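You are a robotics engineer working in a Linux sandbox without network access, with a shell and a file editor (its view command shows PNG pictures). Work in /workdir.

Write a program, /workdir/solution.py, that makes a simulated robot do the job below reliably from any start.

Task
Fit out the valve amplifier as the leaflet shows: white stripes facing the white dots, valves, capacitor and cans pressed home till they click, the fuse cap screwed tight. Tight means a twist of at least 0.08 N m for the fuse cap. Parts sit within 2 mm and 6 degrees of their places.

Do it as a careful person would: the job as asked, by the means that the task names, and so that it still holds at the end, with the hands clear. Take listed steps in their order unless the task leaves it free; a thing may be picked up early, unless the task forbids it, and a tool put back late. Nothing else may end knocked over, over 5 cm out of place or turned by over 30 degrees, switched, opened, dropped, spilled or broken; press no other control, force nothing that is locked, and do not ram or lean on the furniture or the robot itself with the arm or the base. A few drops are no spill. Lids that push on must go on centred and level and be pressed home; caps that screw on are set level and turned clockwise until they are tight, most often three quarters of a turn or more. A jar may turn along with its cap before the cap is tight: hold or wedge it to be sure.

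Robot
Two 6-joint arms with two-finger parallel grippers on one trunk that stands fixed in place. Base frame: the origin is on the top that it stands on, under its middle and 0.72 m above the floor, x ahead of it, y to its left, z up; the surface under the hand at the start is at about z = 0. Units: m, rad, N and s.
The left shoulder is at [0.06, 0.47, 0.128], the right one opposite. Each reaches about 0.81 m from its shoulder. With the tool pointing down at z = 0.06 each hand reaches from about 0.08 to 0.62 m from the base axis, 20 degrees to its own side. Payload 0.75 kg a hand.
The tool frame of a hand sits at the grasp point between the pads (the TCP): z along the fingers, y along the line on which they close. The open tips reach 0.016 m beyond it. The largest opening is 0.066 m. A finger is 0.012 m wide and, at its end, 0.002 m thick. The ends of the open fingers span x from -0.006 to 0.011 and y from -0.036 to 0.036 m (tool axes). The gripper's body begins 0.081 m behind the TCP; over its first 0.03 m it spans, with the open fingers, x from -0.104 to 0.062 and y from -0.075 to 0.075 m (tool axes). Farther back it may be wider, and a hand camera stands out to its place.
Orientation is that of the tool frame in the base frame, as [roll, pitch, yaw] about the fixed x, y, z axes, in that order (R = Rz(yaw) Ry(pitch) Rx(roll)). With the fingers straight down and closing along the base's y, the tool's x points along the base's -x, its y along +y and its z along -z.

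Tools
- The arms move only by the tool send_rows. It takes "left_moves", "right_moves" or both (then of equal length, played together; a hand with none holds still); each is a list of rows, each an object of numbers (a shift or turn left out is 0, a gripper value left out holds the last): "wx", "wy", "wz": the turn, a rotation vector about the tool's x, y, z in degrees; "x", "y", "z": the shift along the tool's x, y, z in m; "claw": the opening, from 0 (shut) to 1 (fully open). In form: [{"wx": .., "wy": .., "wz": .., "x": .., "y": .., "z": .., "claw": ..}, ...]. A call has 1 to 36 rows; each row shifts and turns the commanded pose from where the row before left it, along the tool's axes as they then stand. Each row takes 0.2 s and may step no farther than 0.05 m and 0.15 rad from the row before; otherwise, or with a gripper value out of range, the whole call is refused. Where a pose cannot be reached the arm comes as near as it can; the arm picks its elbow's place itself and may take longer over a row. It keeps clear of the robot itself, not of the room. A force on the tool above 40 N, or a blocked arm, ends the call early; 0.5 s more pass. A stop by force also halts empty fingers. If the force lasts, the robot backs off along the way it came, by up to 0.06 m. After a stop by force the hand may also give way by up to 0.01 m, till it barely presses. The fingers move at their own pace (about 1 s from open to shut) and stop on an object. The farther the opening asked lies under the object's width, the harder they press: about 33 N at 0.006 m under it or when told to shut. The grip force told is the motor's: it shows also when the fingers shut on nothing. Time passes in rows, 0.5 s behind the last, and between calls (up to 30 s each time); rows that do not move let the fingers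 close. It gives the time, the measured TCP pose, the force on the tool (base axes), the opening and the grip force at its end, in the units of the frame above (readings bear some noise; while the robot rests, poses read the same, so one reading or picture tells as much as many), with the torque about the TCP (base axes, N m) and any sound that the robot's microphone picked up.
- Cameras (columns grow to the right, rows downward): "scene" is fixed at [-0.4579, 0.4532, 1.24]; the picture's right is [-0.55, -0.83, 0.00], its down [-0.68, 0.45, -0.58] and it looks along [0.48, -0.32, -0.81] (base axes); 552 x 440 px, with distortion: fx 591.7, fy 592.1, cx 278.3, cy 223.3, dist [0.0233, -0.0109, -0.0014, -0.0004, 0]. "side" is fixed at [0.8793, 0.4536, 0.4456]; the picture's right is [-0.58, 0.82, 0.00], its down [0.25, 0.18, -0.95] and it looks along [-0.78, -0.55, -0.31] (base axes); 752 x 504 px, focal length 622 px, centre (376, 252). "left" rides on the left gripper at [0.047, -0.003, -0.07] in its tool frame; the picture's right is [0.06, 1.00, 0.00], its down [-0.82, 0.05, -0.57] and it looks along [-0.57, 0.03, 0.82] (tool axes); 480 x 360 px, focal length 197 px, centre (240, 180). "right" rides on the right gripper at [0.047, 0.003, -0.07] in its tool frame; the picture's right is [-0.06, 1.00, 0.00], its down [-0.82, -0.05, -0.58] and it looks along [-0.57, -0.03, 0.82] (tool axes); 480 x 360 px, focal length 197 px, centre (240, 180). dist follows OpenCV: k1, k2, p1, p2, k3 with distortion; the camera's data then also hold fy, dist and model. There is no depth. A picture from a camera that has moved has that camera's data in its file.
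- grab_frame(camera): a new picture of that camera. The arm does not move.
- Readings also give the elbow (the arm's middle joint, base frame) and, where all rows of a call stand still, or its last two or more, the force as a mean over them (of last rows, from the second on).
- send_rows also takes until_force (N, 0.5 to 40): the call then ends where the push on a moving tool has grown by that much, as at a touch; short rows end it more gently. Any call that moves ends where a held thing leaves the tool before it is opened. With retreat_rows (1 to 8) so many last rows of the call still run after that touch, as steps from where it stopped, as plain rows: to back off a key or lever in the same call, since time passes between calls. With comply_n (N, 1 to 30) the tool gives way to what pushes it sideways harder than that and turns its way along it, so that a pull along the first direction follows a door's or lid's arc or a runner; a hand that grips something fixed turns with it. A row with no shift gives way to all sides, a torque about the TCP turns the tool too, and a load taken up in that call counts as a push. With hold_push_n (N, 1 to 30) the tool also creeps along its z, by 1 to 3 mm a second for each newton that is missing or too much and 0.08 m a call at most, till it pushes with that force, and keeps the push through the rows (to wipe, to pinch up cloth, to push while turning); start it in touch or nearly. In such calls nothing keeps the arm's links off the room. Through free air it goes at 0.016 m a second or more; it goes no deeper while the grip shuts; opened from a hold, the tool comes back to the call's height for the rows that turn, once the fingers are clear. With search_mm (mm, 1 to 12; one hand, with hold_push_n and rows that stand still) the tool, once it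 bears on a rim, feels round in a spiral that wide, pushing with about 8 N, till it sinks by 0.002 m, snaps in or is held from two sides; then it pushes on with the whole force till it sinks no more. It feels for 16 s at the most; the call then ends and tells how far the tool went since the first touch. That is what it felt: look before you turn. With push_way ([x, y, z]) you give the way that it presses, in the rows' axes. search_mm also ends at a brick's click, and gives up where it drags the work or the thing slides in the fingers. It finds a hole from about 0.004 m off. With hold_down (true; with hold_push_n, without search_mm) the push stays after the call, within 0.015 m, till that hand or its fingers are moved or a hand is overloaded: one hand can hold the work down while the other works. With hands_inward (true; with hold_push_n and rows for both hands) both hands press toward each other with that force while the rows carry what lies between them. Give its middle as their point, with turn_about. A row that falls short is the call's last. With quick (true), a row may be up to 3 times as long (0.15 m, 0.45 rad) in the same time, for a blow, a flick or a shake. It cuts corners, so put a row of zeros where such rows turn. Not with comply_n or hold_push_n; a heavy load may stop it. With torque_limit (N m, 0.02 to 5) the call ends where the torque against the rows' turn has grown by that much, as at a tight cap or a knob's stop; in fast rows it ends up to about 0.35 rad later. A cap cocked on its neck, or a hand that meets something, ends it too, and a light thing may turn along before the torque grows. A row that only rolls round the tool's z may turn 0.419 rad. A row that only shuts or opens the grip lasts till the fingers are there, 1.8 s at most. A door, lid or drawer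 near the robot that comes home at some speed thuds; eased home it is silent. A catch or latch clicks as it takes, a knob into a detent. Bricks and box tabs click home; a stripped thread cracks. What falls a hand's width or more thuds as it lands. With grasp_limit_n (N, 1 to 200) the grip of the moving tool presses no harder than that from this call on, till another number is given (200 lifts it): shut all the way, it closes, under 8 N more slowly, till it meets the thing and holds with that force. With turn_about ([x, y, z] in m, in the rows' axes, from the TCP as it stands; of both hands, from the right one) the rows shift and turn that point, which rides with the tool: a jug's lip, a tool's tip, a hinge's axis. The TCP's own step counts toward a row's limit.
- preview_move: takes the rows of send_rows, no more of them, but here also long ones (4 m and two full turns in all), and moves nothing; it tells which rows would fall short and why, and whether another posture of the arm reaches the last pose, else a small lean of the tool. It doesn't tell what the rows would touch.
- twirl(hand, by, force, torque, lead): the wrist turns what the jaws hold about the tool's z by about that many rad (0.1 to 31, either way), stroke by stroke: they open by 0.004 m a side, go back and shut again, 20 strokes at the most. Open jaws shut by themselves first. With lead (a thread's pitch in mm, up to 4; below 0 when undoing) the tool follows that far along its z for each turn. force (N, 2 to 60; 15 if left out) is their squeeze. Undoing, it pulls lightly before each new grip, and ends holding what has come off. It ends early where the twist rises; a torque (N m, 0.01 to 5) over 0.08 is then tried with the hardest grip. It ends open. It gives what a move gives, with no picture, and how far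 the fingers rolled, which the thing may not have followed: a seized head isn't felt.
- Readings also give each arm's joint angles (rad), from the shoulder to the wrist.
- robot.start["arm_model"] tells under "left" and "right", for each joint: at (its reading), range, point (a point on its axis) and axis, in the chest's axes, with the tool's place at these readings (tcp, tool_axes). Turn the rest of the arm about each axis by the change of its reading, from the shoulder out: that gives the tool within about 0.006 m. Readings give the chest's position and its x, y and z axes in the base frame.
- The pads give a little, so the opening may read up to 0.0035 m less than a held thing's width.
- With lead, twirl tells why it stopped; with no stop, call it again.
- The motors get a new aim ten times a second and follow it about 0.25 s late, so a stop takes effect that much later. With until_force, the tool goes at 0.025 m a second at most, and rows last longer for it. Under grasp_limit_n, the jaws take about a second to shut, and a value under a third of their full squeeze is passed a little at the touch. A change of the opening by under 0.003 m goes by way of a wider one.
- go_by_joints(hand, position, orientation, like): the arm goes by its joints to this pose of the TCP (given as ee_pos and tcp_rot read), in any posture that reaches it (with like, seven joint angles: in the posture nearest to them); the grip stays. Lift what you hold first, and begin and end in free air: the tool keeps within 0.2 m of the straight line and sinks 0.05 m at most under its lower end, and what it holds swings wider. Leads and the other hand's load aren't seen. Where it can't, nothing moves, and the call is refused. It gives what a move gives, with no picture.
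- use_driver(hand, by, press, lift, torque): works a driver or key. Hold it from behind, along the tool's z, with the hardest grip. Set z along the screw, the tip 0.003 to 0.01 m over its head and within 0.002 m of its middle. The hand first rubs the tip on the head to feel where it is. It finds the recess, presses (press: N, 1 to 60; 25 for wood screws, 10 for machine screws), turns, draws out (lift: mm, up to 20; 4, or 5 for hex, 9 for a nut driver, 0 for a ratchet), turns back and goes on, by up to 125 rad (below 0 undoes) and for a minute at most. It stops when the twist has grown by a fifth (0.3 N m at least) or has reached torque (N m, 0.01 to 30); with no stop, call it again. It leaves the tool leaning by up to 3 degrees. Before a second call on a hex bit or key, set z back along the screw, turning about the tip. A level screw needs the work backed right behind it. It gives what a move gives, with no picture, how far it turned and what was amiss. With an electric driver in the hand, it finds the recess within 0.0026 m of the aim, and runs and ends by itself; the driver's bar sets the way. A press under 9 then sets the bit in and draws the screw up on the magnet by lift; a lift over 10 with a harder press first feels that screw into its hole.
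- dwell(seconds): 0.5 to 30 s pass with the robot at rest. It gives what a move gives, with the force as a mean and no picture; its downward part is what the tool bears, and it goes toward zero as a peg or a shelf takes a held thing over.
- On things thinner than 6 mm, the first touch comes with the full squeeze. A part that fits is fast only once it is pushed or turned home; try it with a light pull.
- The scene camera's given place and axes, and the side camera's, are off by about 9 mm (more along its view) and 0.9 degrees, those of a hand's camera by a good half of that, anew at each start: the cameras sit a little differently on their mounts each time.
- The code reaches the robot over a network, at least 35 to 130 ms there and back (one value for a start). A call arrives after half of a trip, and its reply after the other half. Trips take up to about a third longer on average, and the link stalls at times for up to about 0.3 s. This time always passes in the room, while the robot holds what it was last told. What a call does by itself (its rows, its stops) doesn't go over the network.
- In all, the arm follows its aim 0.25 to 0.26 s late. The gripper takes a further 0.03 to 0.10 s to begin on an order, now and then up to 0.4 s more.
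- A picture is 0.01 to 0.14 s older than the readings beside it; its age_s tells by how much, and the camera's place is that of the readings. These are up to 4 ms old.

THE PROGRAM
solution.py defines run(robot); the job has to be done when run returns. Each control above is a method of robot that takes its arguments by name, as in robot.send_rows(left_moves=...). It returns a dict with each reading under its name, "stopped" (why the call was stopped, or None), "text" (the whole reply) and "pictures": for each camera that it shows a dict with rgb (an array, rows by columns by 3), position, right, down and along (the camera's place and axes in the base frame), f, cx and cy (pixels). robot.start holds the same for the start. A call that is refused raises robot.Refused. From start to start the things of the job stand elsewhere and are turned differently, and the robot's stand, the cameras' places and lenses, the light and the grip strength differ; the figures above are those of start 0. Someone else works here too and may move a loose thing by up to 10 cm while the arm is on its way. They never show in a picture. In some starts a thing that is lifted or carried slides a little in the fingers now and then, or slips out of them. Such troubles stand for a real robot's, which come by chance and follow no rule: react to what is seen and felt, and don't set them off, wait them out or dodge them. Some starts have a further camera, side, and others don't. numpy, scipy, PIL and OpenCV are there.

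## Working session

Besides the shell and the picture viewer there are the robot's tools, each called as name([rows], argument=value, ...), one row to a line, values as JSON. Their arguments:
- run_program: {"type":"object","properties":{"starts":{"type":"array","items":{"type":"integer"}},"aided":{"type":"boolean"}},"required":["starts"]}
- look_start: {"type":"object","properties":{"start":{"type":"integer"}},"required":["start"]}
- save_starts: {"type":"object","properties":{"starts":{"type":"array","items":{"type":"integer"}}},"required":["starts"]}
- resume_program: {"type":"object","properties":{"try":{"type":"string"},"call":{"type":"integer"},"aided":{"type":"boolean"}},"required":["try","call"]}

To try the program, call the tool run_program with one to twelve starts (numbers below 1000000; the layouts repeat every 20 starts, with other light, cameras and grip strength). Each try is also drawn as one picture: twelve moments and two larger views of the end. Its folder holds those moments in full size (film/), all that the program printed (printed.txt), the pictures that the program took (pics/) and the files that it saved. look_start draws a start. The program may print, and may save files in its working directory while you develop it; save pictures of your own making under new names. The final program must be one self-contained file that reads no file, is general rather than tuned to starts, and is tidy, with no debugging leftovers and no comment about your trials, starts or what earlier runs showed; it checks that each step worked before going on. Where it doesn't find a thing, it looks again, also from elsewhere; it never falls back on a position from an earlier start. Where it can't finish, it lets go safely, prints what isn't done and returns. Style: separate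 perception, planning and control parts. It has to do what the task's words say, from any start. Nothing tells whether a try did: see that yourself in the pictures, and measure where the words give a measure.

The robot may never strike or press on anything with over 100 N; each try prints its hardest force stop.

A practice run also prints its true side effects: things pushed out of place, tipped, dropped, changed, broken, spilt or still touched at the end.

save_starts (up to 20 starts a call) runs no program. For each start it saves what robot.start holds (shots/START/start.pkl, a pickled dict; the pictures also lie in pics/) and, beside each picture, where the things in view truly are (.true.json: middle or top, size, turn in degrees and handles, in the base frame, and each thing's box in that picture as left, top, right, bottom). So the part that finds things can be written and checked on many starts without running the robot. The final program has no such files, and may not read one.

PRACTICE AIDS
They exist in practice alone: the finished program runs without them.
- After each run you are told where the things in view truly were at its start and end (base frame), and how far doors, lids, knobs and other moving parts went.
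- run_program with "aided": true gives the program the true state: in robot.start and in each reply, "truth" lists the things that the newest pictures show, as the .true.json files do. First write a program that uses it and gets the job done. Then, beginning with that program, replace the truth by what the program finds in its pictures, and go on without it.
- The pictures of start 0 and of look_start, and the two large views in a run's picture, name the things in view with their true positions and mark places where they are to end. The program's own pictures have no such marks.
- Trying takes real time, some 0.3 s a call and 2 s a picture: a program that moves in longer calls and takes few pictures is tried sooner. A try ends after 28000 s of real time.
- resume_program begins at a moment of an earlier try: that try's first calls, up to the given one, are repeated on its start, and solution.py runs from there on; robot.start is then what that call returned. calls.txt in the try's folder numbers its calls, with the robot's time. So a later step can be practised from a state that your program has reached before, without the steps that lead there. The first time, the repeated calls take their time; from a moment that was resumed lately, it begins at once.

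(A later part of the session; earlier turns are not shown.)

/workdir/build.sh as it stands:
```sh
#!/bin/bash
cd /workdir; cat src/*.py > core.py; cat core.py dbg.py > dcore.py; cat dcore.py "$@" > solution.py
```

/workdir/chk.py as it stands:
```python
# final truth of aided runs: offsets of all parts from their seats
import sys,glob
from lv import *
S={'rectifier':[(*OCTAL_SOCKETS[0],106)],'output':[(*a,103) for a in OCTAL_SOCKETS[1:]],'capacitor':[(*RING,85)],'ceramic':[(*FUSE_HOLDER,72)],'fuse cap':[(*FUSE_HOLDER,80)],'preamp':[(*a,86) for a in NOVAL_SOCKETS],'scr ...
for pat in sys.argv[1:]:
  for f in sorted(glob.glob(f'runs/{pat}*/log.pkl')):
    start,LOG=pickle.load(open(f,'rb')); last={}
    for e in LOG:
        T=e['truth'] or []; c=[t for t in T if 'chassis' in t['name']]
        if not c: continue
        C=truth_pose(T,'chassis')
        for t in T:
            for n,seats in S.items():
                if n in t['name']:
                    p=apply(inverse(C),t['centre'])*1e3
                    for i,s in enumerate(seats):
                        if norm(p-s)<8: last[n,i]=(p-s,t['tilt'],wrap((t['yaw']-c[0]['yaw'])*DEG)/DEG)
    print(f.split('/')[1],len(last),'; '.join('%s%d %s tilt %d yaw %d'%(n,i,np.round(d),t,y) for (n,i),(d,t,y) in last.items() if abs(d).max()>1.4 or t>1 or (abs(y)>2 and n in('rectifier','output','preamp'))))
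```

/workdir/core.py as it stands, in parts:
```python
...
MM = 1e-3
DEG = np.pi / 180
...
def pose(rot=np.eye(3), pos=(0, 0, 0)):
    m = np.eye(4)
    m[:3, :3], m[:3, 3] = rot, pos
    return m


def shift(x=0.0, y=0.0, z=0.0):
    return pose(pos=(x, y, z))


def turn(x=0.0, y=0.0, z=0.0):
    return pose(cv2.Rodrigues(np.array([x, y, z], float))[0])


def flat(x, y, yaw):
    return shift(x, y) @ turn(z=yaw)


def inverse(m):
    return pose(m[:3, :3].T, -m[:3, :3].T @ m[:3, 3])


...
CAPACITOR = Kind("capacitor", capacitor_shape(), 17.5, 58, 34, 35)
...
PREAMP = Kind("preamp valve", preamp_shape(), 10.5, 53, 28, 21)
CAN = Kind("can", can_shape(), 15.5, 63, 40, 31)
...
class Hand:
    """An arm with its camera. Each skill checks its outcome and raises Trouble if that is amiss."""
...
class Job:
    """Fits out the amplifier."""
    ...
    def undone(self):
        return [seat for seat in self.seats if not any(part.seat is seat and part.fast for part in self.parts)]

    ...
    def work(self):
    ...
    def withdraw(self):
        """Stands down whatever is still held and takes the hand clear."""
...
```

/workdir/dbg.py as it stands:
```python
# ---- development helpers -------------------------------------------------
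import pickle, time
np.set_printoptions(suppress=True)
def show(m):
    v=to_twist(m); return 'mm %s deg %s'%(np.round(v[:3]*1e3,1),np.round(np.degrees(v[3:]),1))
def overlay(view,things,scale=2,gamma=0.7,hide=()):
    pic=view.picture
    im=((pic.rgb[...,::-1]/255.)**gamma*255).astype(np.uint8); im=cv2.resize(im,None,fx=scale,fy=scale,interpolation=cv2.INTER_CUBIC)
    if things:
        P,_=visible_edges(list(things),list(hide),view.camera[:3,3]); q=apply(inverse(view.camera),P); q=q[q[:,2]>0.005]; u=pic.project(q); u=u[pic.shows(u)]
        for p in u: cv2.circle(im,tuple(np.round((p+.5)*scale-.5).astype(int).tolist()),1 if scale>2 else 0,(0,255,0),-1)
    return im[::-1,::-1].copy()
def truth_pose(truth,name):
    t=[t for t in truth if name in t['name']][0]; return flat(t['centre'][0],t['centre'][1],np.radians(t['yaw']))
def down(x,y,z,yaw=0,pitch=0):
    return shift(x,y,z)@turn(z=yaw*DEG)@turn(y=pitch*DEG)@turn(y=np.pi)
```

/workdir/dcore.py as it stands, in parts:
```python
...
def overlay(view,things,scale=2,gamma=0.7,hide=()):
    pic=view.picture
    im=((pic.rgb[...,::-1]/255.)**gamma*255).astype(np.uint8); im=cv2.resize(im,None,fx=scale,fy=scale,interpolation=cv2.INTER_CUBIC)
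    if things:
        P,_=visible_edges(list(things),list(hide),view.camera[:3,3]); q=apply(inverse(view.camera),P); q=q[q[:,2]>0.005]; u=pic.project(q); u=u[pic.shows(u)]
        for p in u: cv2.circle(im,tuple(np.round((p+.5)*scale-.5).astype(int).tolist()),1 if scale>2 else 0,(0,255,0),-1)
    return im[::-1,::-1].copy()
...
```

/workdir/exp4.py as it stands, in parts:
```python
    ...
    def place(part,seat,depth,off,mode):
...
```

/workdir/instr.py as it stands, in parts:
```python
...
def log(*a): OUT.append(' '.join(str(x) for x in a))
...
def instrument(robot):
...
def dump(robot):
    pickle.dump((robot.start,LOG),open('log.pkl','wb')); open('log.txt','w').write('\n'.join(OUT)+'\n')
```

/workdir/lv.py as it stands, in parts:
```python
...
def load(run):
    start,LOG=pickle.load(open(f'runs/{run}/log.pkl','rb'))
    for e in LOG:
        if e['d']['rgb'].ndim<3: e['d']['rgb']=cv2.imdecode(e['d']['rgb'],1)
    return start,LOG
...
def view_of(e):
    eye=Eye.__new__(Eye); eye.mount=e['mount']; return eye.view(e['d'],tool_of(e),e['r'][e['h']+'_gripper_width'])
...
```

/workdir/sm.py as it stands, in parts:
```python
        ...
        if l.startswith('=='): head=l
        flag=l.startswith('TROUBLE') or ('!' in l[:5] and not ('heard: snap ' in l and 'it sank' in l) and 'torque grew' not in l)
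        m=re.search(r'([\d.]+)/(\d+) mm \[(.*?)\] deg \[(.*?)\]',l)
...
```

run_program(starts=[7019,8000,9001,10002,11005,120003,130007,140009,250010,360012], aided=true)

```text
start 7019: the program ran to its end; ended at 796 s after 474 calls; force stops 0; side effects: none; picture: runs/019_start7019/film.png
truly, at the start (base frame, m): amplifier chassis middle [0.21, 0.0, 0.058], turned -105.0 degrees; ceramic fuse middle [0.188, 0.241, 0.025], turned -91.0 degrees; rectifier valve middle [0.324, 0.319, 0.059], turned -51.0 degrees; output valve middle [0.324, 0.239, 0.056], turned -146.0 degrees; output valve middle [0.256, 0.32, 0.056], turned -66.0 degrees; smoothing capacitor middle [0.256, 0.24, 0.038], turned -91.0 degrees; fuse cap middle [0.188, 0.321, 0.022], turned -91.0 degrees; preamp valve middle [0.194, -0.236, 0.037], turned -90.0 degrees; preamp valve middle [0.26, -0.236, 0.037], turned -90.0 degrees; preamp valve middle [0.326, -0.236, 0.037], turned -90.0 degrees; screening can middle [0.194, -0.304, 0.041], turned -90.0 degrees; screening can middle [0.26, -0.304, 0.041], turned -90.0 degrees; screening can middle [0.326, -0.304, 0.041], turned -90.0 degrees; small valve board middle [0.26, -0.27, 0.009], turned -90.0 degrees; large valve board middle [0.256, 0.28, 0.012], turned -91.0 degrees; amplifier leaflet middle [0.503, -0.401, 0.133], turned -95.0 degrees
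truly, at the end (base frame, m): amplifier chassis middle [0.21, 0.0, 0.058], turned -105.0 degrees; ceramic fuse middle [0.207, 0.131, 0.072], turned -105.0 degrees; rectifier valve middle [0.263, 0.043, 0.106], turned -105.0 degrees; output valve middle [0.248, -0.011, 0.103], turned -105.0 degrees; output valve middle [0.233, -0.065, 0.103], turned -105.0 degrees; smoothing capacitor middle [0.19, 0.071, 0.085], turned -105.0 degrees; fuse cap middle [0.207, 0.131, 0.08], turned -104.0 degrees; preamp valve middle [0.173, 0.01, 0.086], turned -95.0 degrees; preamp valve middle [0.158, -0.044, 0.086], turned -105.0 degrees; preamp valve middle [0.143, -0.098, 0.086], turned -102.0 degrees; screening can middle [0.173, 0.01, 0.088], turned -105.0 degrees; screening can middle [0.158, -0.044, 0.088], turned -105.0 degrees; screening can middle [0.143, -0.098, 0.088], turned -105.0 degrees; small valve board middle [0.258, -0.272, 0.009], turned -89.0 degrees; large valve board middle [0.252, 0.284, 0.012], turned -90.0 degrees; amplifier leaflet middle [0.503, -0.401, 0.133], turned -95.0 degrees
The amplifier is fitted out.

start 8000: the program ran to its end; ended at 819 s after 487 calls; force stops 0; side effects: none; picture: runs/019_start8000/film.png
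truly, at the start (base frame, m): amplifier chassis middle [0.189, -0.002, 0.058], turned -98.0 degrees; ceramic fuse middle [0.142, 0.24, 0.025], turned -90.0 degrees; rectifier valve middle [0.278, 0.32, 0.059], turned -50.0 degrees; output valve middle [0.278, 0.24, 0.056], turned -145.0 degrees; output valve middle [0.21, 0.32, 0.056], turned -65.0 degrees; smoothing capacitor middle [0.21, 0.24, 0.038], turned -90.0 degrees; fuse cap middle [0.142, 0.32, 0.022], turned -90.0 degrees; preamp valve middle [0.147, -0.245, 0.037], turned -87.0 degrees; preamp valve middle [0.212, -0.241, 0.037], turned -87.0 degrees; preamp valve middle [0.278, -0.238, 0.037], turned -87.0 degrees; screening can middle [0.15, -0.313, 0.041], turned -87.0 degrees; screening can middle [0.216, -0.309, 0.041], turned -87.0 degrees; screening can middle [0.282, -0.306, 0.041], turned -87.0 degrees; amplifier leaflet middle [0.453, -0.352, 0.133], turned -86.0 degrees; large valve board middle [0.21, 0.28, 0.012], turned -90.0 degrees; small valve board middle [0.214, -0.275, 0.009], turned -87.0 degrees
truly, at the end (base frame, m): amplifier chassis middle [0.189, -0.002, 0.058], turned -98.0 degrees; ceramic fuse middle [0.169, 0.128, 0.072], turned -98.0 degrees; rectifier valve middle [0.236, 0.048, 0.106], turned -99.0 degrees; output valve middle [0.228, -0.008, 0.103], turned -98.0 degrees; output valve middle [0.22, -0.063, 0.103], turned -98.0 degrees; smoothing capacitor middle [0.16, 0.067, 0.086], turned -98.0 degrees; fuse cap middle [0.169, 0.128, 0.08], turned -93.0 degrees; preamp valve middle [0.151, 0.003, 0.086], turned -98.0 degrees; preamp valve middle [0.143, -0.052, 0.086], turned -99.0 degrees; preamp valve middle [0.135, -0.107, 0.086], turned -97.0 degrees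; screening can middle [0.151, 0.003, 0.088], turned -98.0 degrees; screening can middle [0.143, -0.052, 0.088], turned -99.0 degrees; screening can middle [0.135, -0.107, 0.088], turned -98.0 degrees; large valve board middle [0.209, 0.282, 0.012], turned -90.0 degrees; small valve board middle [0.213, -0.278, 0.009], turned -86.0 degrees; amplifier leaflet middle [0.453, -0.352, 0.133], turned -86.0 degrees
The amplifier is fitted out.

start 9001: the program ran to its end; ended at 795 s after 468 calls; force stops 0; side effects: none; picture: runs/019_start9001/film.png
truly, at the start (base frame, m): amplifier chassis middle [0.193, 0.006, 0.058], turned -81.0 degrees; ceramic fuse middle [0.186, 0.253, 0.025], turned -93.0 degrees; rectifier valve middle [0.325, 0.326, 0.059], turned -53.0 degrees; output valve middle [0.321, 0.246, 0.056], turned -148.0 degrees; output valve middle [0.258, 0.33, 0.056], turned -68.0 degrees; smoothing capacitor middle [0.254, 0.25, 0.038], turned -93.0 degrees; fuse cap middle [0.19, 0.333, 0.022], turned -93.0 degrees; preamp valve middle [0.196, -0.24, 0.037], turned -93.0 degrees; preamp valve middle [0.262, -0.244, 0.037], turned -93.0 degrees; preamp valve middle [0.328, -0.247, 0.037], turned -93.0 degrees; screening can middle [0.192, -0.308, 0.041], turned -93.0 degrees; screening can middle [0.258, -0.312, 0.041], turned -93.0 degrees; screening can middle [0.324, -0.315, 0.041], turned -93.0 degrees; large valve board middle [0.256, 0.29, 0.012], turned -93.0 degrees; small valve board middle [0.26, -0.278, 0.009], turned -93.0 degrees; amplifier leaflet middle [0.499, -0.418, 0.133], turned -85.0 degrees
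truly, at the end (base frame, m): amplifier chassis middle [0.193, 0.006, 0.058], turned -81.0 degrees; ceramic fuse middle [0.137, 0.125, 0.072], turned -81.0 degrees; rectifier valve middle [0.224, 0.068, 0.106], turned -81.0 degrees; output valve middle [0.233, 0.012, 0.103], turned -81.0 degrees; output valve middle [0.242, -0.043, 0.103], turned -82.0 degrees; smoothing capacitor middle [0.146, 0.063, 0.085], turned -81.0 degrees; fuse cap middle [0.137, 0.125, 0.08], turned -79.0 degrees; preamp valve middle [0.164, -0.055, 0.086], turned -81.0 degrees; preamp valve middle [0.173, -0.11, 0.086], turned -81.0 degrees; screening can middle [0.156, 0.0, 0.088], turned -82.0 degrees; screening can middle [0.164, -0.055, 0.088], turned -81.0 degrees; screening can middle [0.173, -0.11, 0.088], turned -81.0 degrees; small valve board middle [0.258, -0.28, 0.009], turned -93.0 degrees; large valve board middle [0.254, 0.292, 0.012], turned -93.0 degrees; amplifier leaflet middle [0.499, -0.418, 0.133], turned -85.0 degrees
The amplifier is fitted out.

start 10002: the program ran to its end; ended at 936 s after 524 calls; force stops 0; side effects: none; picture: runs/019_start10002/film.png
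truly, at the start (base frame, m): amplifier chassis middle [0.242, -0.094, 0.058], turned -96.0 degrees; rectifier valve middle [0.32, 0.216, 0.059], turned -50.0 degrees; output valve middle [0.319, 0.136, 0.056], turned -145.0 degrees; output valve middle [0.252, 0.216, 0.056], turned -65.0 degrees; smoothing capacitor middle [0.251, 0.136, 0.038], turned -90.0 degrees; fuse cap middle [0.184, 0.217, 0.022], turned -90.0 degrees; preamp valve middle [0.196, -0.343, 0.037], turned -86.0 degrees; preamp valve middle [0.261, -0.338, 0.037], turned -86.0 degrees; preamp valve middle [0.327, -0.333, 0.037], turned -86.0 degrees; screening can middle [0.201, -0.411, 0.041], turned -86.0 degrees; screening can middle [0.266, -0.406, 0.041], turned -86.0 degrees; screening can middle [0.332, -0.401, 0.041], turned -86.0 degrees; amplifier leaflet middle [0.509, -0.442, 0.133], turned -85.0 degrees; small valve board middle [0.264, -0.372, 0.009], turned -86.0 degrees; large valve board middle [0.251, 0.176, 0.012], turned -90.0 degrees
truly, at the end (base frame, m): amplifier chassis middle [0.242, -0.094, 0.058], turned -96.0 degrees; rectifier valve middle [0.287, -0.042, 0.106], turned -96.0 degrees; output valve middle [0.281, -0.098, 0.103], turned -96.0 degrees; output valve middle [0.275, -0.154, 0.103], turned -96.0 degrees; smoothing capacitor middle [0.211, -0.026, 0.085], turned -96.0 degrees; fuse cap middle [0.218, 0.036, 0.08], turned -94.0 degrees; preamp valve middle [0.204, -0.089, 0.086], turned -96.0 degrees; preamp valve middle [0.198, -0.145, 0.086], turned -96.0 degrees; preamp valve middle [0.192, -0.201, 0.086], turned -96.0 degrees; screening can middle [0.204, -0.089, 0.088], turned -96.0 degrees; screening can middle [0.198, -0.145, 0.088], turned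 -96.0 degrees; screening can middle [0.192, -0.201, 0.088], turned -96.0 degrees; small valve board middle [0.263, -0.373, 0.009], turned -85.0 degrees; large valve board middle [0.248, 0.181, 0.012], turned -90.0 degrees; amplifier leaflet middle [0.509, -0.442, 0.133], turned -85.0 degrees
The amplifier is fitted out.

start 11005: the program ran to its end; ended at 917 s after 533 calls; force stops 0; side effects: none; picture: runs/019_start11005/film.png
truly, at the start (base frame, m): amplifier chassis middle [0.238, -0.092, 0.058], turned -92.0 degrees; ceramic fuse middle [0.192, 0.14, 0.025], turned -90.0 degrees; rectifier valve middle [0.328, 0.22, 0.059], turned -50.0 degrees; output valve middle [0.328, 0.14, 0.056], turned -145.0 degrees; output valve middle [0.26, 0.22, 0.056], turned -65.0 degrees; smoothing capacitor middle [0.26, 0.14, 0.038], turned -90.0 degrees; fuse cap middle [0.192, 0.22, 0.022], turned -90.0 degrees; preamp valve middle [0.21, -0.343, 0.037], turned -100.0 degrees; preamp valve middle [0.275, -0.354, 0.037], turned -100.0 degrees; preamp valve middle [0.34, -0.365, 0.037], turned -100.0 degrees; screening can middle [0.199, -0.41, 0.041], turned -100.0 degrees; screening can middle [0.264, -0.421, 0.041], turned -100.0 degrees; screening can middle [0.329, -0.432, 0.041], turned -100.0 degrees; large valve board middle [0.26, 0.18, 0.012], turned -90.0 degrees; small valve board middle [0.27, -0.387, 0.009], turned -100.0 degrees; amplifier leaflet middle [0.519, -0.45, 0.133], turned -87.0 degrees
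truly, at the end (base frame, m): amplifier chassis middle [0.238, -0.092, 0.058], turned -92.0 degrees; ceramic fuse middle [0.204, 0.035, 0.072], turned -92.0 degrees; rectifier valve middle [0.279, -0.037, 0.106], turned -91.0 degrees; output valve middle [0.278, -0.093, 0.103], turned -92.0 degrees; output valve middle [0.276, -0.149, 0.103], turned -92.0 degrees; smoothing capacitor middle [0.202, -0.027, 0.085], turned -92.0 degrees; fuse cap middle [0.204, 0.035, 0.08], turned -89.0 degrees; preamp valve middle [0.2, -0.091, 0.086], turned -92.0 degrees; preamp valve middle [0.198, -0.147, 0.086], turned -92.0 degrees; preamp valve middle [0.197, -0.203, 0.086], turned -91.0 degrees; screening can middle [0.2, -0.091, 0.088], turned -92.0 degrees; screening can middle [0.198, -0.147, 0.088], turned -91.0 degrees; screening can middle [0.197, -0.203, 0.088], turned -91.0 degrees; small valve board middle [0.267, -0.39, 0.009], turned -99.0 degrees; large valve board middle [0.258, 0.183, 0.012], turned -90.0 degrees; amplifier leaflet middle [0.519, -0.45, 0.133], turned -87.0 degrees
The amplifier is fitted out.

start 120003: the program ran to its end; ended at 810 s after 467 calls; force stops 0; side effects: none; picture: runs/019_start120003/film.png
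truly, at the start (base frame, m): amplifier chassis middle [0.172, -0.006, 0.058], turned -81.0 degrees; ceramic fuse middle [0.177, 0.256, 0.025], turned -94.0 degrees; rectifier valve middle [0.319, 0.325, 0.059], turned -54.0 degrees; output valve middle [0.313, 0.245, 0.056], turned -149.0 degrees; output valve middle [0.251, 0.33, 0.056], turned -69.0 degrees; smoothing capacitor middle [0.245, 0.25, 0.038], turned -94.0 degrees; fuse cap middle [0.183, 0.335, 0.022], turned -94.0 degrees; preamp valve middle [0.194, -0.236, 0.037], turned -90.0 degrees; preamp valve middle [0.26, -0.236, 0.037], turned -90.0 degrees; preamp valve middle [0.326, -0.236, 0.037], turned -90.0 degrees; screening can middle [0.194, -0.304, 0.041], turned -90.0 degrees; screening can middle [0.26, -0.304, 0.041], turned -90.0 degrees; screening can middle [0.326, -0.304, 0.041], turned -90.0 degrees; large valve board middle [0.248, 0.29, 0.012], turned -94.0 degrees; small valve board middle [0.26, -0.27, 0.009], turned -90.0 degrees; amplifier leaflet middle [0.504, -0.467, 0.133], turned -94.0 degrees
truly, at the end (base frame, m): amplifier chassis middle [0.172, -0.006, 0.058], turned -81.0 degrees; ceramic fuse middle [0.115, 0.113, 0.072], turned -81.0 degrees; rectifier valve middle [0.203, 0.056, 0.106], turned -81.0 degrees; output valve middle [0.212, 0.0, 0.103], turned -82.0 degrees; output valve middle [0.22, -0.055, 0.103], turned -81.0 degrees; smoothing capacitor middle [0.125, 0.051, 0.086], turned -81.0 degrees; fuse cap middle [0.115, 0.113, 0.08], turned -79.0 degrees; preamp valve middle [0.135, -0.012, 0.086], turned -81.0 degrees; preamp valve middle [0.143, -0.067, 0.086], turned -81.0 degrees; preamp valve middle [0.152, -0.122, 0.086], turned -80.0 degrees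; screening can middle [0.135, -0.012, 0.088], turned -81.0 degrees; screening can middle [0.143, -0.067, 0.088], turned -81.0 degrees; screening can middle [0.152, -0.122, 0.088], turned -81.0 degrees; small valve board middle [0.259, -0.272, 0.009], turned -90.0 degrees; large valve board middle [0.246, 0.292, 0.012], turned -94.0 degrees; amplifier leaflet middle [0.504, -0.467, 0.133], turned -94.0 degrees
The amplifier is fitted out.

start 130007: the program ran to its end; ended at 840 s after 461 calls; force stops 0; side effects: none; picture: runs/019_start130007/film.png
truly, at the start (base frame, m): amplifier chassis middle [0.176, -0.003, 0.058], turned -82.0 degrees; ceramic fuse middle [0.193, 0.242, 0.025], turned -92.0 degrees; rectifier valve middle [0.333, 0.316, 0.059], turned -52.0 degrees; output valve middle [0.329, 0.236, 0.056], turned -147.0 degrees; output valve middle [0.265, 0.319, 0.056], turned -67.0 degrees; smoothing capacitor middle [0.261, 0.239, 0.038], turned -92.0 degrees; fuse cap middle [0.197, 0.322, 0.022], turned -92.0 degrees; preamp valve middle [0.205, -0.24, 0.037], turned -91.0 degrees; preamp valve middle [0.271, -0.241, 0.037], turned -91.0 degrees; preamp valve middle [0.337, -0.243, 0.037], turned -91.0 degrees; screening can middle [0.203, -0.308, 0.041], turned -91.0 degrees; screening can middle [0.269, -0.309, 0.041], turned -91.0 degrees; screening can middle [0.335, -0.31, 0.041], turned -91.0 degrees; small valve board middle [0.27, -0.275, 0.009], turned -91.0 degrees; large valve board middle [0.263, 0.279, 0.012], turned -92.0 degrees; amplifier leaflet middle [0.53, -0.437, 0.133], turned -89.0 degrees
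truly, at the end (base frame, m): amplifier chassis middle [0.176, -0.004, 0.058], turned -82.0 degrees; ceramic fuse middle [0.121, 0.116, 0.072], turned -82.0 degrees; rectifier valve middle [0.208, 0.058, 0.106], turned -82.0 degrees; output valve middle [0.216, 0.002, 0.103], turned -82.0 degrees; output valve middle [0.224, -0.053, 0.103], turned -82.0 degrees; smoothing capacitor middle [0.13, 0.055, 0.086], turned -82.0 degrees; fuse cap middle [0.121, 0.116, 0.08], turned -81.0 degrees; preamp valve middle [0.139, -0.009, 0.086], turned -82.0 degrees; preamp valve middle [0.146, -0.064, 0.086], turned -82.0 degrees; preamp valve middle [0.154, -0.12, 0.086], turned -93.0 degrees; screening can middle [0.139, -0.009, 0.088], turned -82.0 degrees; screening can middle [0.146, -0.064, 0.088], turned -82.0 degrees; screening can middle [0.154, -0.12, 0.088], turned -82.0 degrees; large valve board middle [0.259, 0.282, 0.012], turned -92.0 degrees; small valve board middle [0.268, -0.279, 0.009], turned -90.0 degrees; amplifier leaflet middle [0.53, -0.437, 0.133], turned -89.0 degrees
The amplifier is fitted out.

start 140009: the program ran to its end; ended at 865 s after 493 calls; force stops 0; side effects: none; picture: runs/019_start140009/film.png
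truly, at the start (base frame, m): amplifier chassis middle [0.19, -0.046, 0.058], turned -85.0 degrees; ceramic fuse middle [0.192, 0.19, 0.025], turned -90.0 degrees; rectifier valve middle [0.328, 0.27, 0.059], turned -50.0 degrees; output valve middle [0.328, 0.19, 0.056], turned -145.0 degrees; output valve middle [0.26, 0.27, 0.056], turned -65.0 degrees; smoothing capacitor middle [0.26, 0.19, 0.038], turned -90.0 degrees; fuse cap middle [0.192, 0.27, 0.022], turned -90.0 degrees; preamp valve middle [0.212, -0.298, 0.037], turned -92.0 degrees; preamp valve middle [0.278, -0.3, 0.037], turned -92.0 degrees; preamp valve middle [0.344, -0.302, 0.037], turned -92.0 degrees; screening can middle [0.21, -0.366, 0.041], turned -92.0 degrees; screening can middle [0.276, -0.368, 0.041], turned -92.0 degrees; screening can middle [0.342, -0.37, 0.041], turned -92.0 degrees; large valve board middle [0.26, 0.23, 0.012], turned -90.0 degrees; small valve board middle [0.277, -0.334, 0.009], turned -92.0 degrees; amplifier leaflet middle [0.514, -0.428, 0.133], turned -92.0 degrees
truly, at the end (base frame, m): amplifier chassis middle [0.19, -0.046, 0.058], turned -85.0 degrees; ceramic fuse middle [0.14, 0.076, 0.072], turned -84.0 degrees; rectifier valve middle [0.225, 0.014, 0.106], turned -85.0 degrees; output valve middle [0.23, -0.042, 0.103], turned -85.0 degrees; output valve middle [0.235, -0.098, 0.103], turned -85.0 degrees; smoothing capacitor middle [0.146, 0.014, 0.086], turned -85.0 degrees; fuse cap middle [0.141, 0.076, 0.08], turned -81.0 degrees; preamp valve middle [0.152, -0.049, 0.086], turned -85.0 degrees; preamp valve middle [0.157, -0.105, 0.086], turned -85.0 degrees; preamp valve middle [0.162, -0.161, 0.086], turned -85.0 degrees; screening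 can middle [0.152, -0.049, 0.088], turned -85.0 degrees; screening can middle [0.157, -0.105, 0.088], turned -84.0 degrees; screening can middle [0.162, -0.161, 0.088], turned -84.0 degrees; small valve board middle [0.273, -0.338, 0.009], turned -90.0 degrees; large valve board middle [0.258, 0.233, 0.012], turned -90.0 degrees; amplifier leaflet middle [0.514, -0.428, 0.133], turned -92.0 degrees
The amplifier is fitted out.

start 250010: the program ran to its end; ended at 916 s after 526 calls; force stops 0; side effects: none; picture: runs/019_start250010/film.png
truly, at the start (base frame, m): amplifier chassis middle [0.234, -0.059, 0.058], turned -95.0 degrees; ceramic fuse middle [0.179, 0.222, 0.025], turned -106.0 degrees; rectifier valve middle [0.332, 0.261, 0.059], turned -66.0 degrees; output valve middle [0.31, 0.184, 0.056], turned -161.0 degrees; output valve middle [0.267, 0.28, 0.056], turned -81.0 degrees; smoothing capacitor middle [0.245, 0.203, 0.038], turned -106.0 degrees; fuse cap middle [0.202, 0.299, 0.022], turned -106.0 degrees; preamp valve middle [0.194, -0.286, 0.037], turned -90.0 degrees; preamp valve middle [0.26, -0.286, 0.037], turned -90.0 degrees; preamp valve middle [0.326, -0.286, 0.037], turned -90.0 degrees; screening can middle [0.194, -0.354, 0.041], turned -90.0 degrees; screening can middle [0.26, -0.354, 0.041], turned -90.0 degrees; screening can middle [0.326, -0.354, 0.041], turned -90.0 degrees; small valve board middle [0.26, -0.32, 0.009], turned -90.0 degrees; large valve board middle [0.256, 0.241, 0.012], turned -106.0 degrees; amplifier leaflet middle [0.501, -0.387, 0.133], turned -92.0 degrees
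truly, at the end (base frame, m): amplifier chassis middle [0.234, -0.059, 0.058], turned -95.0 degrees; ceramic fuse middle [0.208, 0.07, 0.072], turned -95.0 degrees; rectifier valve middle [0.279, -0.007, 0.106], turned -95.0 degrees; output valve middle [0.274, -0.063, 0.103], turned -95.0 degrees; output valve middle [0.269, -0.119, 0.103], turned -95.0 degrees; smoothing capacitor middle [0.202, 0.008, 0.085], turned -96.0 degrees; fuse cap middle [0.208, 0.07, 0.08], turned -91.0 degrees; preamp valve middle [0.196, -0.056, 0.086], turned -95.0 degrees; preamp valve middle [0.191, -0.112, 0.086], turned -95.0 degrees; screening can middle [0.196, -0.056, 0.088], turned -96.0 degrees; screening can middle [0.191, -0.112, 0.088], turned -95.0 degrees; screening can middle [0.186, -0.167, 0.088], turned -95.0 degrees; small valve board middle [0.259, -0.321, 0.009], turned -90.0 degrees; large valve board middle [0.255, 0.243, 0.012], turned -106.0 degrees; amplifier leaflet middle [0.501, -0.387, 0.133], turned -92.0 degrees
The amplifier is fitted out.

start 360012: the program ran to its end; ended at 866 s after 501 calls; force stops 0; side effects: none; picture: runs/019_start360012/film.png
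truly, at the start (base frame, m): amplifier chassis middle [0.228, 0.01, 0.058], turned -89.0 degrees; ceramic fuse middle [0.197, 0.243, 0.025], turned -93.0 degrees; rectifier valve middle [0.337, 0.315, 0.059], turned -53.0 degrees; output valve middle [0.333, 0.235, 0.056], turned -148.0 degrees; output valve middle [0.27, 0.319, 0.056], turned -68.0 degrees; smoothing capacitor middle [0.265, 0.239, 0.038], turned -93.0 degrees; fuse cap middle [0.202, 0.323, 0.022], turned -93.0 degrees; preamp valve middle [0.201, -0.246, 0.037], turned -96.0 degrees; preamp valve middle [0.266, -0.253, 0.037], turned -96.0 degrees; preamp valve middle [0.332, -0.26, 0.037], turned -96.0 degrees; screening can middle [0.194, -0.314, 0.041], turned -96.0 degrees; screening can middle [0.259, -0.321, 0.041], turned -96.0 degrees; screening can middle [0.325, -0.328, 0.041], turned -96.0 degrees; small valve board middle [0.263, -0.287, 0.009], turned -96.0 degrees; large valve board middle [0.267, 0.279, 0.012], turned -93.0 degrees; amplifier leaflet middle [0.532, -0.437, 0.133], turned -88.0 degrees
truly, at the end (base frame, m): amplifier chassis middle [0.228, 0.01, 0.058], turned -89.0 degrees; ceramic fuse middle [0.188, 0.136, 0.072], turned -90.0 degrees; rectifier valve middle [0.267, 0.066, 0.106], turned -89.0 degrees; output valve middle [0.268, 0.01, 0.103], turned -89.0 degrees; output valve middle [0.269, -0.046, 0.103], turned -89.0 degrees; smoothing capacitor middle [0.189, 0.073, 0.085], turned -90.0 degrees; fuse cap middle [0.188, 0.135, 0.08], turned -88.0 degrees; preamp valve middle [0.19, 0.009, 0.086], turned -89.0 degrees; preamp valve middle [0.191, -0.047, 0.086], turned -89.0 degrees; preamp valve middle [0.192, -0.103, 0.086], turned -89.0 degrees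; screening can middle [0.19, 0.009, 0.088], turned -89.0 degrees; screening can middle [0.191, -0.047, 0.088], turned -95.0 degrees; screening can middle [0.192, -0.103, 0.088], turned -89.0 degrees; small valve board middle [0.263, -0.287, 0.009], turned -96.0 degrees; large valve board middle [0.266, 0.281, 0.012], turned -94.0 degrees; amplifier leaflet middle [0.532, -0.437, 0.133], turned -88.0 degrees
The amplifier is fitted out.
```

```bash
cd /workdir; python3 chk.py 019
```

```text
019_start10002 12 
019_start11005 12 
019_start120003 12 
019_start130007 12 preamp2 [-0.  0.  0.] tilt 0 yaw -11
019_start140009 12 
019_start250010 12 
019_start360012 12 
019_start7019 12 preamp0 [-0. -0. -0.] tilt 0 yaw 9; preamp2 [ 0. -1. -0.] tilt 0 yaw 2
019_start8000 12 
019_start9001 12 
```

```bash
cd /workdir && python3 sm.py $(ls runs | grep ^019) | cut -c1-150 | grep -v "T .* board\|chassis 0.[45]" | awk '/^==/{h=$0;next} /^####/{print;next} {if(h!=""){printf "%s | ",substr(h,4,45);h=""}; sub(/^ +/,""); print}' | head -60; ls runs/019_start7019 runs/019_start7019/film | head -40
```

```text
##### 019_start10002
t171 right insert rectifier | ! t183 right  heard: snap F [2.1, 5.9, 9.0] Tz 0.04 w 37.3 p [0.2872, -0.0451, 0.1357]
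t264 right insert middle output valve | ! t276 right  heard: snap F [-0.7, 0.1, 8.1] Tz -0.05 w 28.3 p [0.2804, -0.1002, 0.1342]
t362 right insert right output valve | ! t376 right  heard: snap F [-2.9, -2.4, 4.4] Tz 0.04 w 28.6 p [0.2735, -0.1551, 0.1339]
t405 left insert capacitor | ! t426 left  heard: snap F [-2.8, 3.2, 14.1] Tz -0.02 w 33.8 p [0.2083, -0.0273, 0.105]
t446 left carry fuse | fuse held 0.80/16 mm [-0.1  5.  -3. ] deg [ 5.4 -0.  -0. ]
t449 left insert fuse | T ceramic fuse [0.214, 0.035, 0.107] yaw -97.0 tilt 5 (28 mm)
fuse held 0.53/5 mm [-0.1  0.3  0.2] deg [-0.  0.  0.]
fuse held 0.62/13 mm [-0.  -6.6 -4.8] deg [-0.3  0.   0. ]
t665 right insert left preamp valve | ! t681 right  heard: snap F [-0.8, -0.4, 7.5] Tz 0.0 w 19.4 p [0.2018, -0.0922, 0.1083]
t706 right insert middle preamp valve | ! t722 right  heard: snap F [1.5, 0.7, 11.6] Tz -0.08 w 19.4 p [0.1957, -0.1475, 0.106]
t751 right insert right preamp valve | ! t768 right  heard: snap F [-0.8, -1.2, 12.3] Tz 0.03 w 19.5 p [0.1872, -0.2019, 0.1046]
t793 right insert left can | ! t819 right  heard: snap F [0.3, -0.3, 11.0] Tz -0.05 w 29.9 p [0.2021, -0.0924, 0.116]
t844 right insert middle can | ! t874 right  heard: snap F [-0.9, -0.9, 12.5] Tz 0.0 w 30.2 p [0.1953, -0.1474, 0.1146]
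t898 right insert right can | ! t925 right  heard: snap F [0.7, 3.6, 9.9] Tz 0.04 w 30.0 p [0.1884, -0.2028, 0.1153]
##### 019_start11005
t169 right insert rectifier | ! t182 right  heard: snap F [2.7, 3.8, 6.5] Tz 0.0 w 37.2 p [0.2824, -0.0404, 0.1328]
t268 right insert middle output valve | ! t278 right  heard: snap F [1.6, 1.2, 10.2] Tz 0.02 w 28.7 p [0.2801, -0.096, 0.1321]
t334 right pick output valve | output valve stands 0.58/93 mm [0.6 2.5 0. ] deg [-0. -0. -0.]
t359 right insert right output valve | ! t370 right  heard: snap F [-1.2, -1.6, 1.5] Tz -0.03 w 28.5 p [0.2784, -0.1517, 0.1323]
t448 left insert fuse | fuse held 0.69/8 mm [-0.1 -1.  -1.8] deg [-3.6 -0.   0. ]
t661 right insert left preamp valve | ! t677 right  heard: snap F [-0.5, -1.1, 7.4] Tz 0.02 w 19.6 p [0.2021, -0.0937, 0.1063]
t702 right insert middle preamp valve | ! t718 right  heard: snap F [-2.0, -2.0, 11.7] Tz 0.06 w 19.5 p [0.2013, -0.1493, 0.1067]
t739 right carry right preamp valve | preamp valve held 0.52/26 mm [ 0.  -0.2  1.4] deg [0.5 0.  0. ]
preamp valve held 0.66/31 mm [ 0.4 -5.7 -6.7] deg [-11.5   0.3  -0. ]
t743 right insert right preamp valve | T preamp valve [0.196, -0.202, 0.111] yaw -91.0 tilt 12 (46 mm)
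preamp valve held 0.71/26 mm [-0.5  3.   8.2] deg [10.6  0.1  0.1]
! t761 right  heard: snap F [-0.4, 3.2, 2.4] Tz 0.1 w 19.5 p [0.197, -0.2056, 0.1066]
t784 right insert left can | ! t809 right  heard: snap F [-0.1, 1.5, 9.5] Tz 0.01 w 30.1 p [0.2022, -0.0943, 0.1161]
t834 right insert middle can | ! t859 right  heard: snap F [-0.1, 1.0, 7.7] Tz -0.02 w 30.0 p [0.2015, -0.1494, 0.116]
t883 right insert right can | ! t907 right  heard: snap F [1.6, -0.2, 14.0] Tz 0.05 w 29.9 p [0.1979, -0.2055, 0.1163]
##### 019_start120003
t119 left insert rectifier | ! t132 left  heard: snap F [-0.8, 5.4, 9.6] Tz -0.02 w 37.4 p [0.2039, 0.0547, 0.1279]
t172 left insert middle output valve | ! t182 left  heard: snap F [1.5, -4.1, 6.1] Tz -0.03 w 28.7 p [0.2118, -0.0009, 0.1287]
t240 right pick output valve | [26] t244 chassis 0.77/971 mm [ 11.2 -11.2  -4.3] deg [-3.4 -3.6 -0.3]
t263 right insert right output valve | ! t275 right  heard: snap F [0.9, 1.5, 10.3] Tz 0.1 w 28.8 p [0.2139, -0.053, 0.1329]
t301 left insert capacitor | ! t317 left  heard: snap F [-1.8, 7.1, 10.2] Tz 0.03 w 33.8 p [0.1266, 0.0497, 0.1044]
t546 right insert left preamp valve | ! t563 right  heard: snap F [-0.1, 2.0, 8.0] Tz 0.01 w 19.8 p [0.1271, -0.0112, 0.1048]
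t588 right insert middle preamp valve | ! t605 right  heard: snap F [-0.1, 0.3, 4.9] Tz 0.01 w 19.4 p [0.1349, -0.0656, 0.1045]
t630 right insert right preamp valve | ! t646 right  heard: snap F [0.0, -1.7, 12.1] Tz 0.08 w 19.4 p [0.1439, -0.121, 0.103]
t670 right insert left can | ! t696 right  heard: snap F [-0.9, -4.5, 2.6] Tz -0.06 w 30.1 p [0.1268, -0.0111, 0.1132]
t719 right carry middle can | T screening can [0.149, -0.066, 0.171] yaw -82.0 tilt 5 (293 mm)
[79] t722 chassis 0.68/794 mm [  4.5 -13.8  -4.5] deg [-3.1 -1.6  1. ]
t722 right insert middle can | ! t750 right  heard: snap F [-0.7, -2.8, 7.6] Tz 0.0 w 30.0 p [0.1352, -0.0657, 0.1122]
t770 right carry right can | T screening can [0.157, -0.122, 0.167] yaw -82.0 tilt 5 (278 mm)
[85] t774 chassis 0.68/756 mm [  4.3 -15.9  -6.3] deg [-3.6 -1.5  1.2]
t774 right insert right can | ! t799 right  heard: snap F [2.1, 1.1, 9.4] Tz 0.06 w 30.1 p [0.1434, -0.1209, 0.1129]
##### 019_start130007
t125 left insert rectifier | ! t138 left  heard: snap F [-1.3, 3.6, 9.0] Tz -0.01 w 37.3 p [0.2083, 0.0591, 0.1317]
t177 left insert middle output valve | ! t193 left  heard: snap F [0.3, 0.6, 7.6] Tz -0.01 w 28.5 p [0.2178, 0.0046, 0.1328]
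t220 left insert waiting output valve | stripe 9.2 (0.34)
t270 right insert right output valve | ! t281 right  heard: snap F [0.9, 3.9, 9.7] Tz -0.06 w 28.5 p [0.2247, -0.0554, 0.1345]
t308 left insert capacitor | ! t326 left  heard: snap F [-1.6, 1.0, 12.0] Tz 0.01 w 33.8 p [0.1305, 0.0565, 0.1082]
t571 right insert left preamp valve | ! t587 right  heard: snap F [-1.3, -5.2, 1.3] Tz -0.04 w 19.6 p [0.1403, -0.0109, 0.1028]
t613 right insert middle preamp valve | ! t630 right  heard: snap F [0.7, -2.3, 9.2] Tz 0.03 w 19.5 p [0.1487, -0.0664, 0.1046]
t655 right insert right preamp valve | ! t670 right  heard: snap F [0.9, 1.5, 10.5] Tz 0.03 w 19.5 p [0.1563, -0.1217, 0.1036]
t696 right insert left can | ! t727 right  heard: snap F [0.3, -1.7, 6.1] Tz 0.0 w 29.9 p [0.1417, -0.0109, 0.1122]
t754 right insert middle can | ! t778 right  heard: snap F [0.0, 2.6, 0.9] Tz -0.01 w 29.9 p [0.1483, -0.0664, 0.1129]
t802 right insert right can | ! t829 right  heard: snap F [0.8, 3.2, 11.3] Tz 0.03 w 29.8 p [0.1559, -0.122, 0.1135]
##### 019_start140009
runs/019_start7019:
calls.txt
film
film.png
log.pkl
log.txt
pics
printed.txt
solution.py

runs/019_start7019/film:
00_0s.png
01_46s.png
02_95s.png
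03_131s.png
04_172s.png
05_218s.png
06_277s.png
07_347s.png
08_430s.png
09_562s.png
10_695s.png
11_796s.png
```

```bash
cd /workdir && python3 - <<'E'
from lv import *
start,LOG=load('019_start7019')
ks=[k for k,e in enumerate(LOG) if e.get('kind')=='preamp valve']
print(ks)
ims=[]
for k in ks[1],ks[3],ks[4]:
    im=overlay(view_of(LOG[k]),[],scale=3); ims.append(im[3*110:3*290,3*180:3*310])
a=np.hstack(ims)
s=cv2.cvtColor(start['pictures']['scene']['rgb'],cv2.COLOR_RGB2BGR); cv2.imwrite('v/b.png',cv2.resize(s,None,fx=2,fy=2,interpolation=cv2.INTER_CUBIC))
cv2.imwrite('v/a.png',a)
E
ls v pics | head -60
```

```text
[57, 58, 59, 60, 61, 62, 63, 64, 65, 66, 67, 68, 69, 70, 71]
pics:

v:
a.png
a1.png
a2.png
b.png
c.png
left.png
m0.png
m1.png
right.png
scene.png
side.png
```

View /workdir/v/a.png

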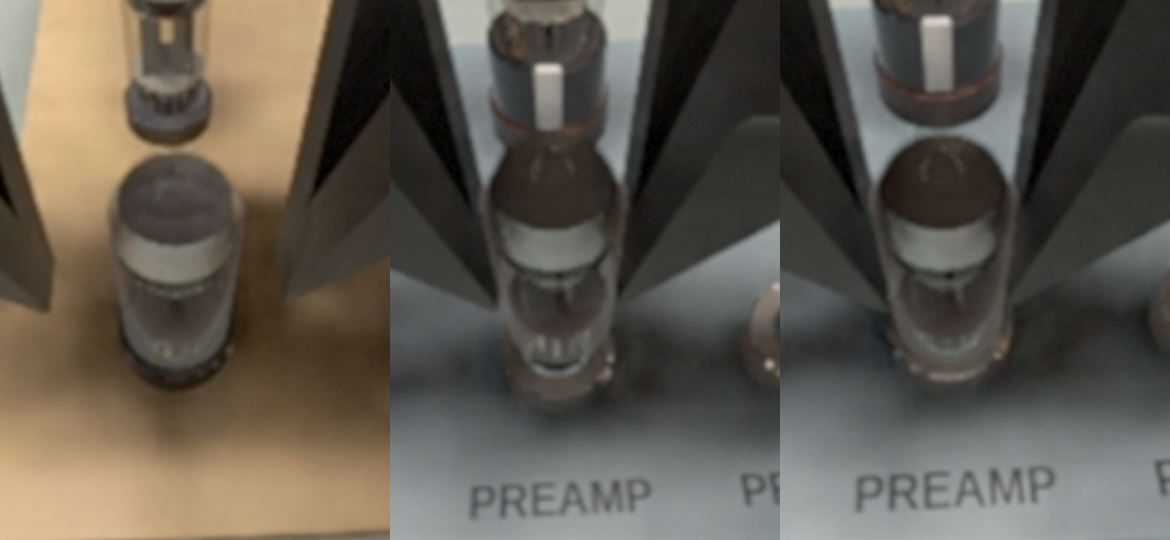

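```bash
cd /workdir && sed -i "s/not ('heard: snap ' in l and 'it sank' in l)/'heard: snap ' not in l/" sm.py && cat > inj1.py <<'E'
plain_run=run
def run(robot):
    instrument(robot)
    try:
        job=Job(robot)
        job.seats=[s for s in job.seats if s.label in('capacitor','left preamp valve','left can')]
        for s in job.seats: s.place=s.place@turn(z=45*DEG)
        done=set()
        def once(k):
            if k in done: return False
            done.add(k); log('INJECT',k); return True
        ap,ca=Hand.approach,Hand.carry
        def approach(s,p,*a):
            if p.kind is CAPACITOR and once('board'):
                t=s.eye.tracks[p.host]; t.pose=t.pose@flat(-0.05,0.04,12*DEG); p.host.pose=t.pose
            if p.kind is CAN and once('can'): p.place=p.place@shift(0.05,-0.06)
            return ap(s,p,*a)
        def carry(s,seat):
            if seat.kind is PREAMP and once('chassis'):
                t=s.eye.tracks[seat.host]; t.pose=t.pose@flat(0.06,0.03,-10*DEG); seat.host.pose=t.pose
            if seat.kind in (CAN,CAPACITOR) and once('slide '+seat.kind.name):
                c=shift(z=11*MM); s.load.place=c@shift(x=3*MM,z=4*MM)@turn(y=7*DEG)@inverse(c)@s.load.place
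            return ca(s,seat)
        Hand.approach,Hand.carry=approach,carry
        job.work(); job.withdraw(); print([s.label for s in job.undone()])
    finally:
        robot.grab_frame(camera='scene'); dump(robot)
E
./build.sh instr.py inj1.py
```

```text
(no output)
```

run_program(starts=[7019], aided=true)

```text
start 7019: the program ran to its end; ended at 286 s after 136 calls; force stops 0; side effects: none; picture: runs/020_start7019/film.png
truly, at the start (base frame, m): amplifier chassis middle [0.21, 0.0, 0.058], turned -105.0 degrees; ceramic fuse middle [0.188, 0.241, 0.025], turned -91.0 degrees; rectifier valve middle [0.324, 0.319, 0.059], turned -51.0 degrees; output valve middle [0.324, 0.239, 0.056], turned -146.0 degrees; output valve middle [0.256, 0.32, 0.056], turned -66.0 degrees; smoothing capacitor middle [0.256, 0.24, 0.038], turned -91.0 degrees; fuse cap middle [0.188, 0.321, 0.022], turned -91.0 degrees; preamp valve middle [0.194, -0.236, 0.037], turned -90.0 degrees; preamp valve middle [0.26, -0.236, 0.037], turned -90.0 degrees; preamp valve middle [0.326, -0.236, 0.037], turned -90.0 degrees; screening can middle [0.194, -0.304, 0.041], turned -90.0 degrees; screening can middle [0.26, -0.304, 0.041], turned -90.0 degrees; screening can middle [0.326, -0.304, 0.041], turned -90.0 degrees; small valve board middle [0.26, -0.27, 0.009], turned -90.0 degrees; large valve board middle [0.256, 0.28, 0.012], turned -91.0 degrees; amplifier leaflet middle [0.503, -0.401, 0.133], turned -95.0 degrees
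truly, at the end (base frame, m): amplifier chassis middle [0.21, 0.0, 0.058], turned -105.0 degrees; ceramic fuse middle [0.188, 0.241, 0.025], turned -91.0 degrees; rectifier valve middle [0.324, 0.319, 0.059], turned -51.0 degrees; output valve middle [0.324, 0.239, 0.056], turned -146.0 degrees; output valve middle [0.256, 0.32, 0.056], turned -66.0 degrees; smoothing capacitor middle [0.19, 0.071, 0.085], turned -61.0 degrees; fuse cap middle [0.188, 0.321, 0.022], turned -91.0 degrees; preamp valve middle [0.173, 0.01, 0.086], turned -39.0 degrees; preamp valve middle [0.258, -0.238, 0.037], turned -89.0 degrees; preamp valve middle [0.324, -0.237, 0.037], turned -89.0 degrees; screening can middle [0.173, 0.01, 0.088], turned -60.0 degrees; screening can middle [0.259, -0.306, 0.041], turned -89.0 degrees; screening can middle [0.325, -0.305, 0.041], turned -89.0 degrees; small valve board middle [0.259, -0.272, 0.009], turned -89.0 degrees; large valve board middle [0.256, 0.28, 0.012], turned -91.0 degrees; amplifier leaflet middle [0.503, -0.401, 0.133], turned -95.0 degrees
Setback: the large board isn't where it was.
Setback: the chassis isn't where it was.
Setback: the can isn't where it was.
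[]
```

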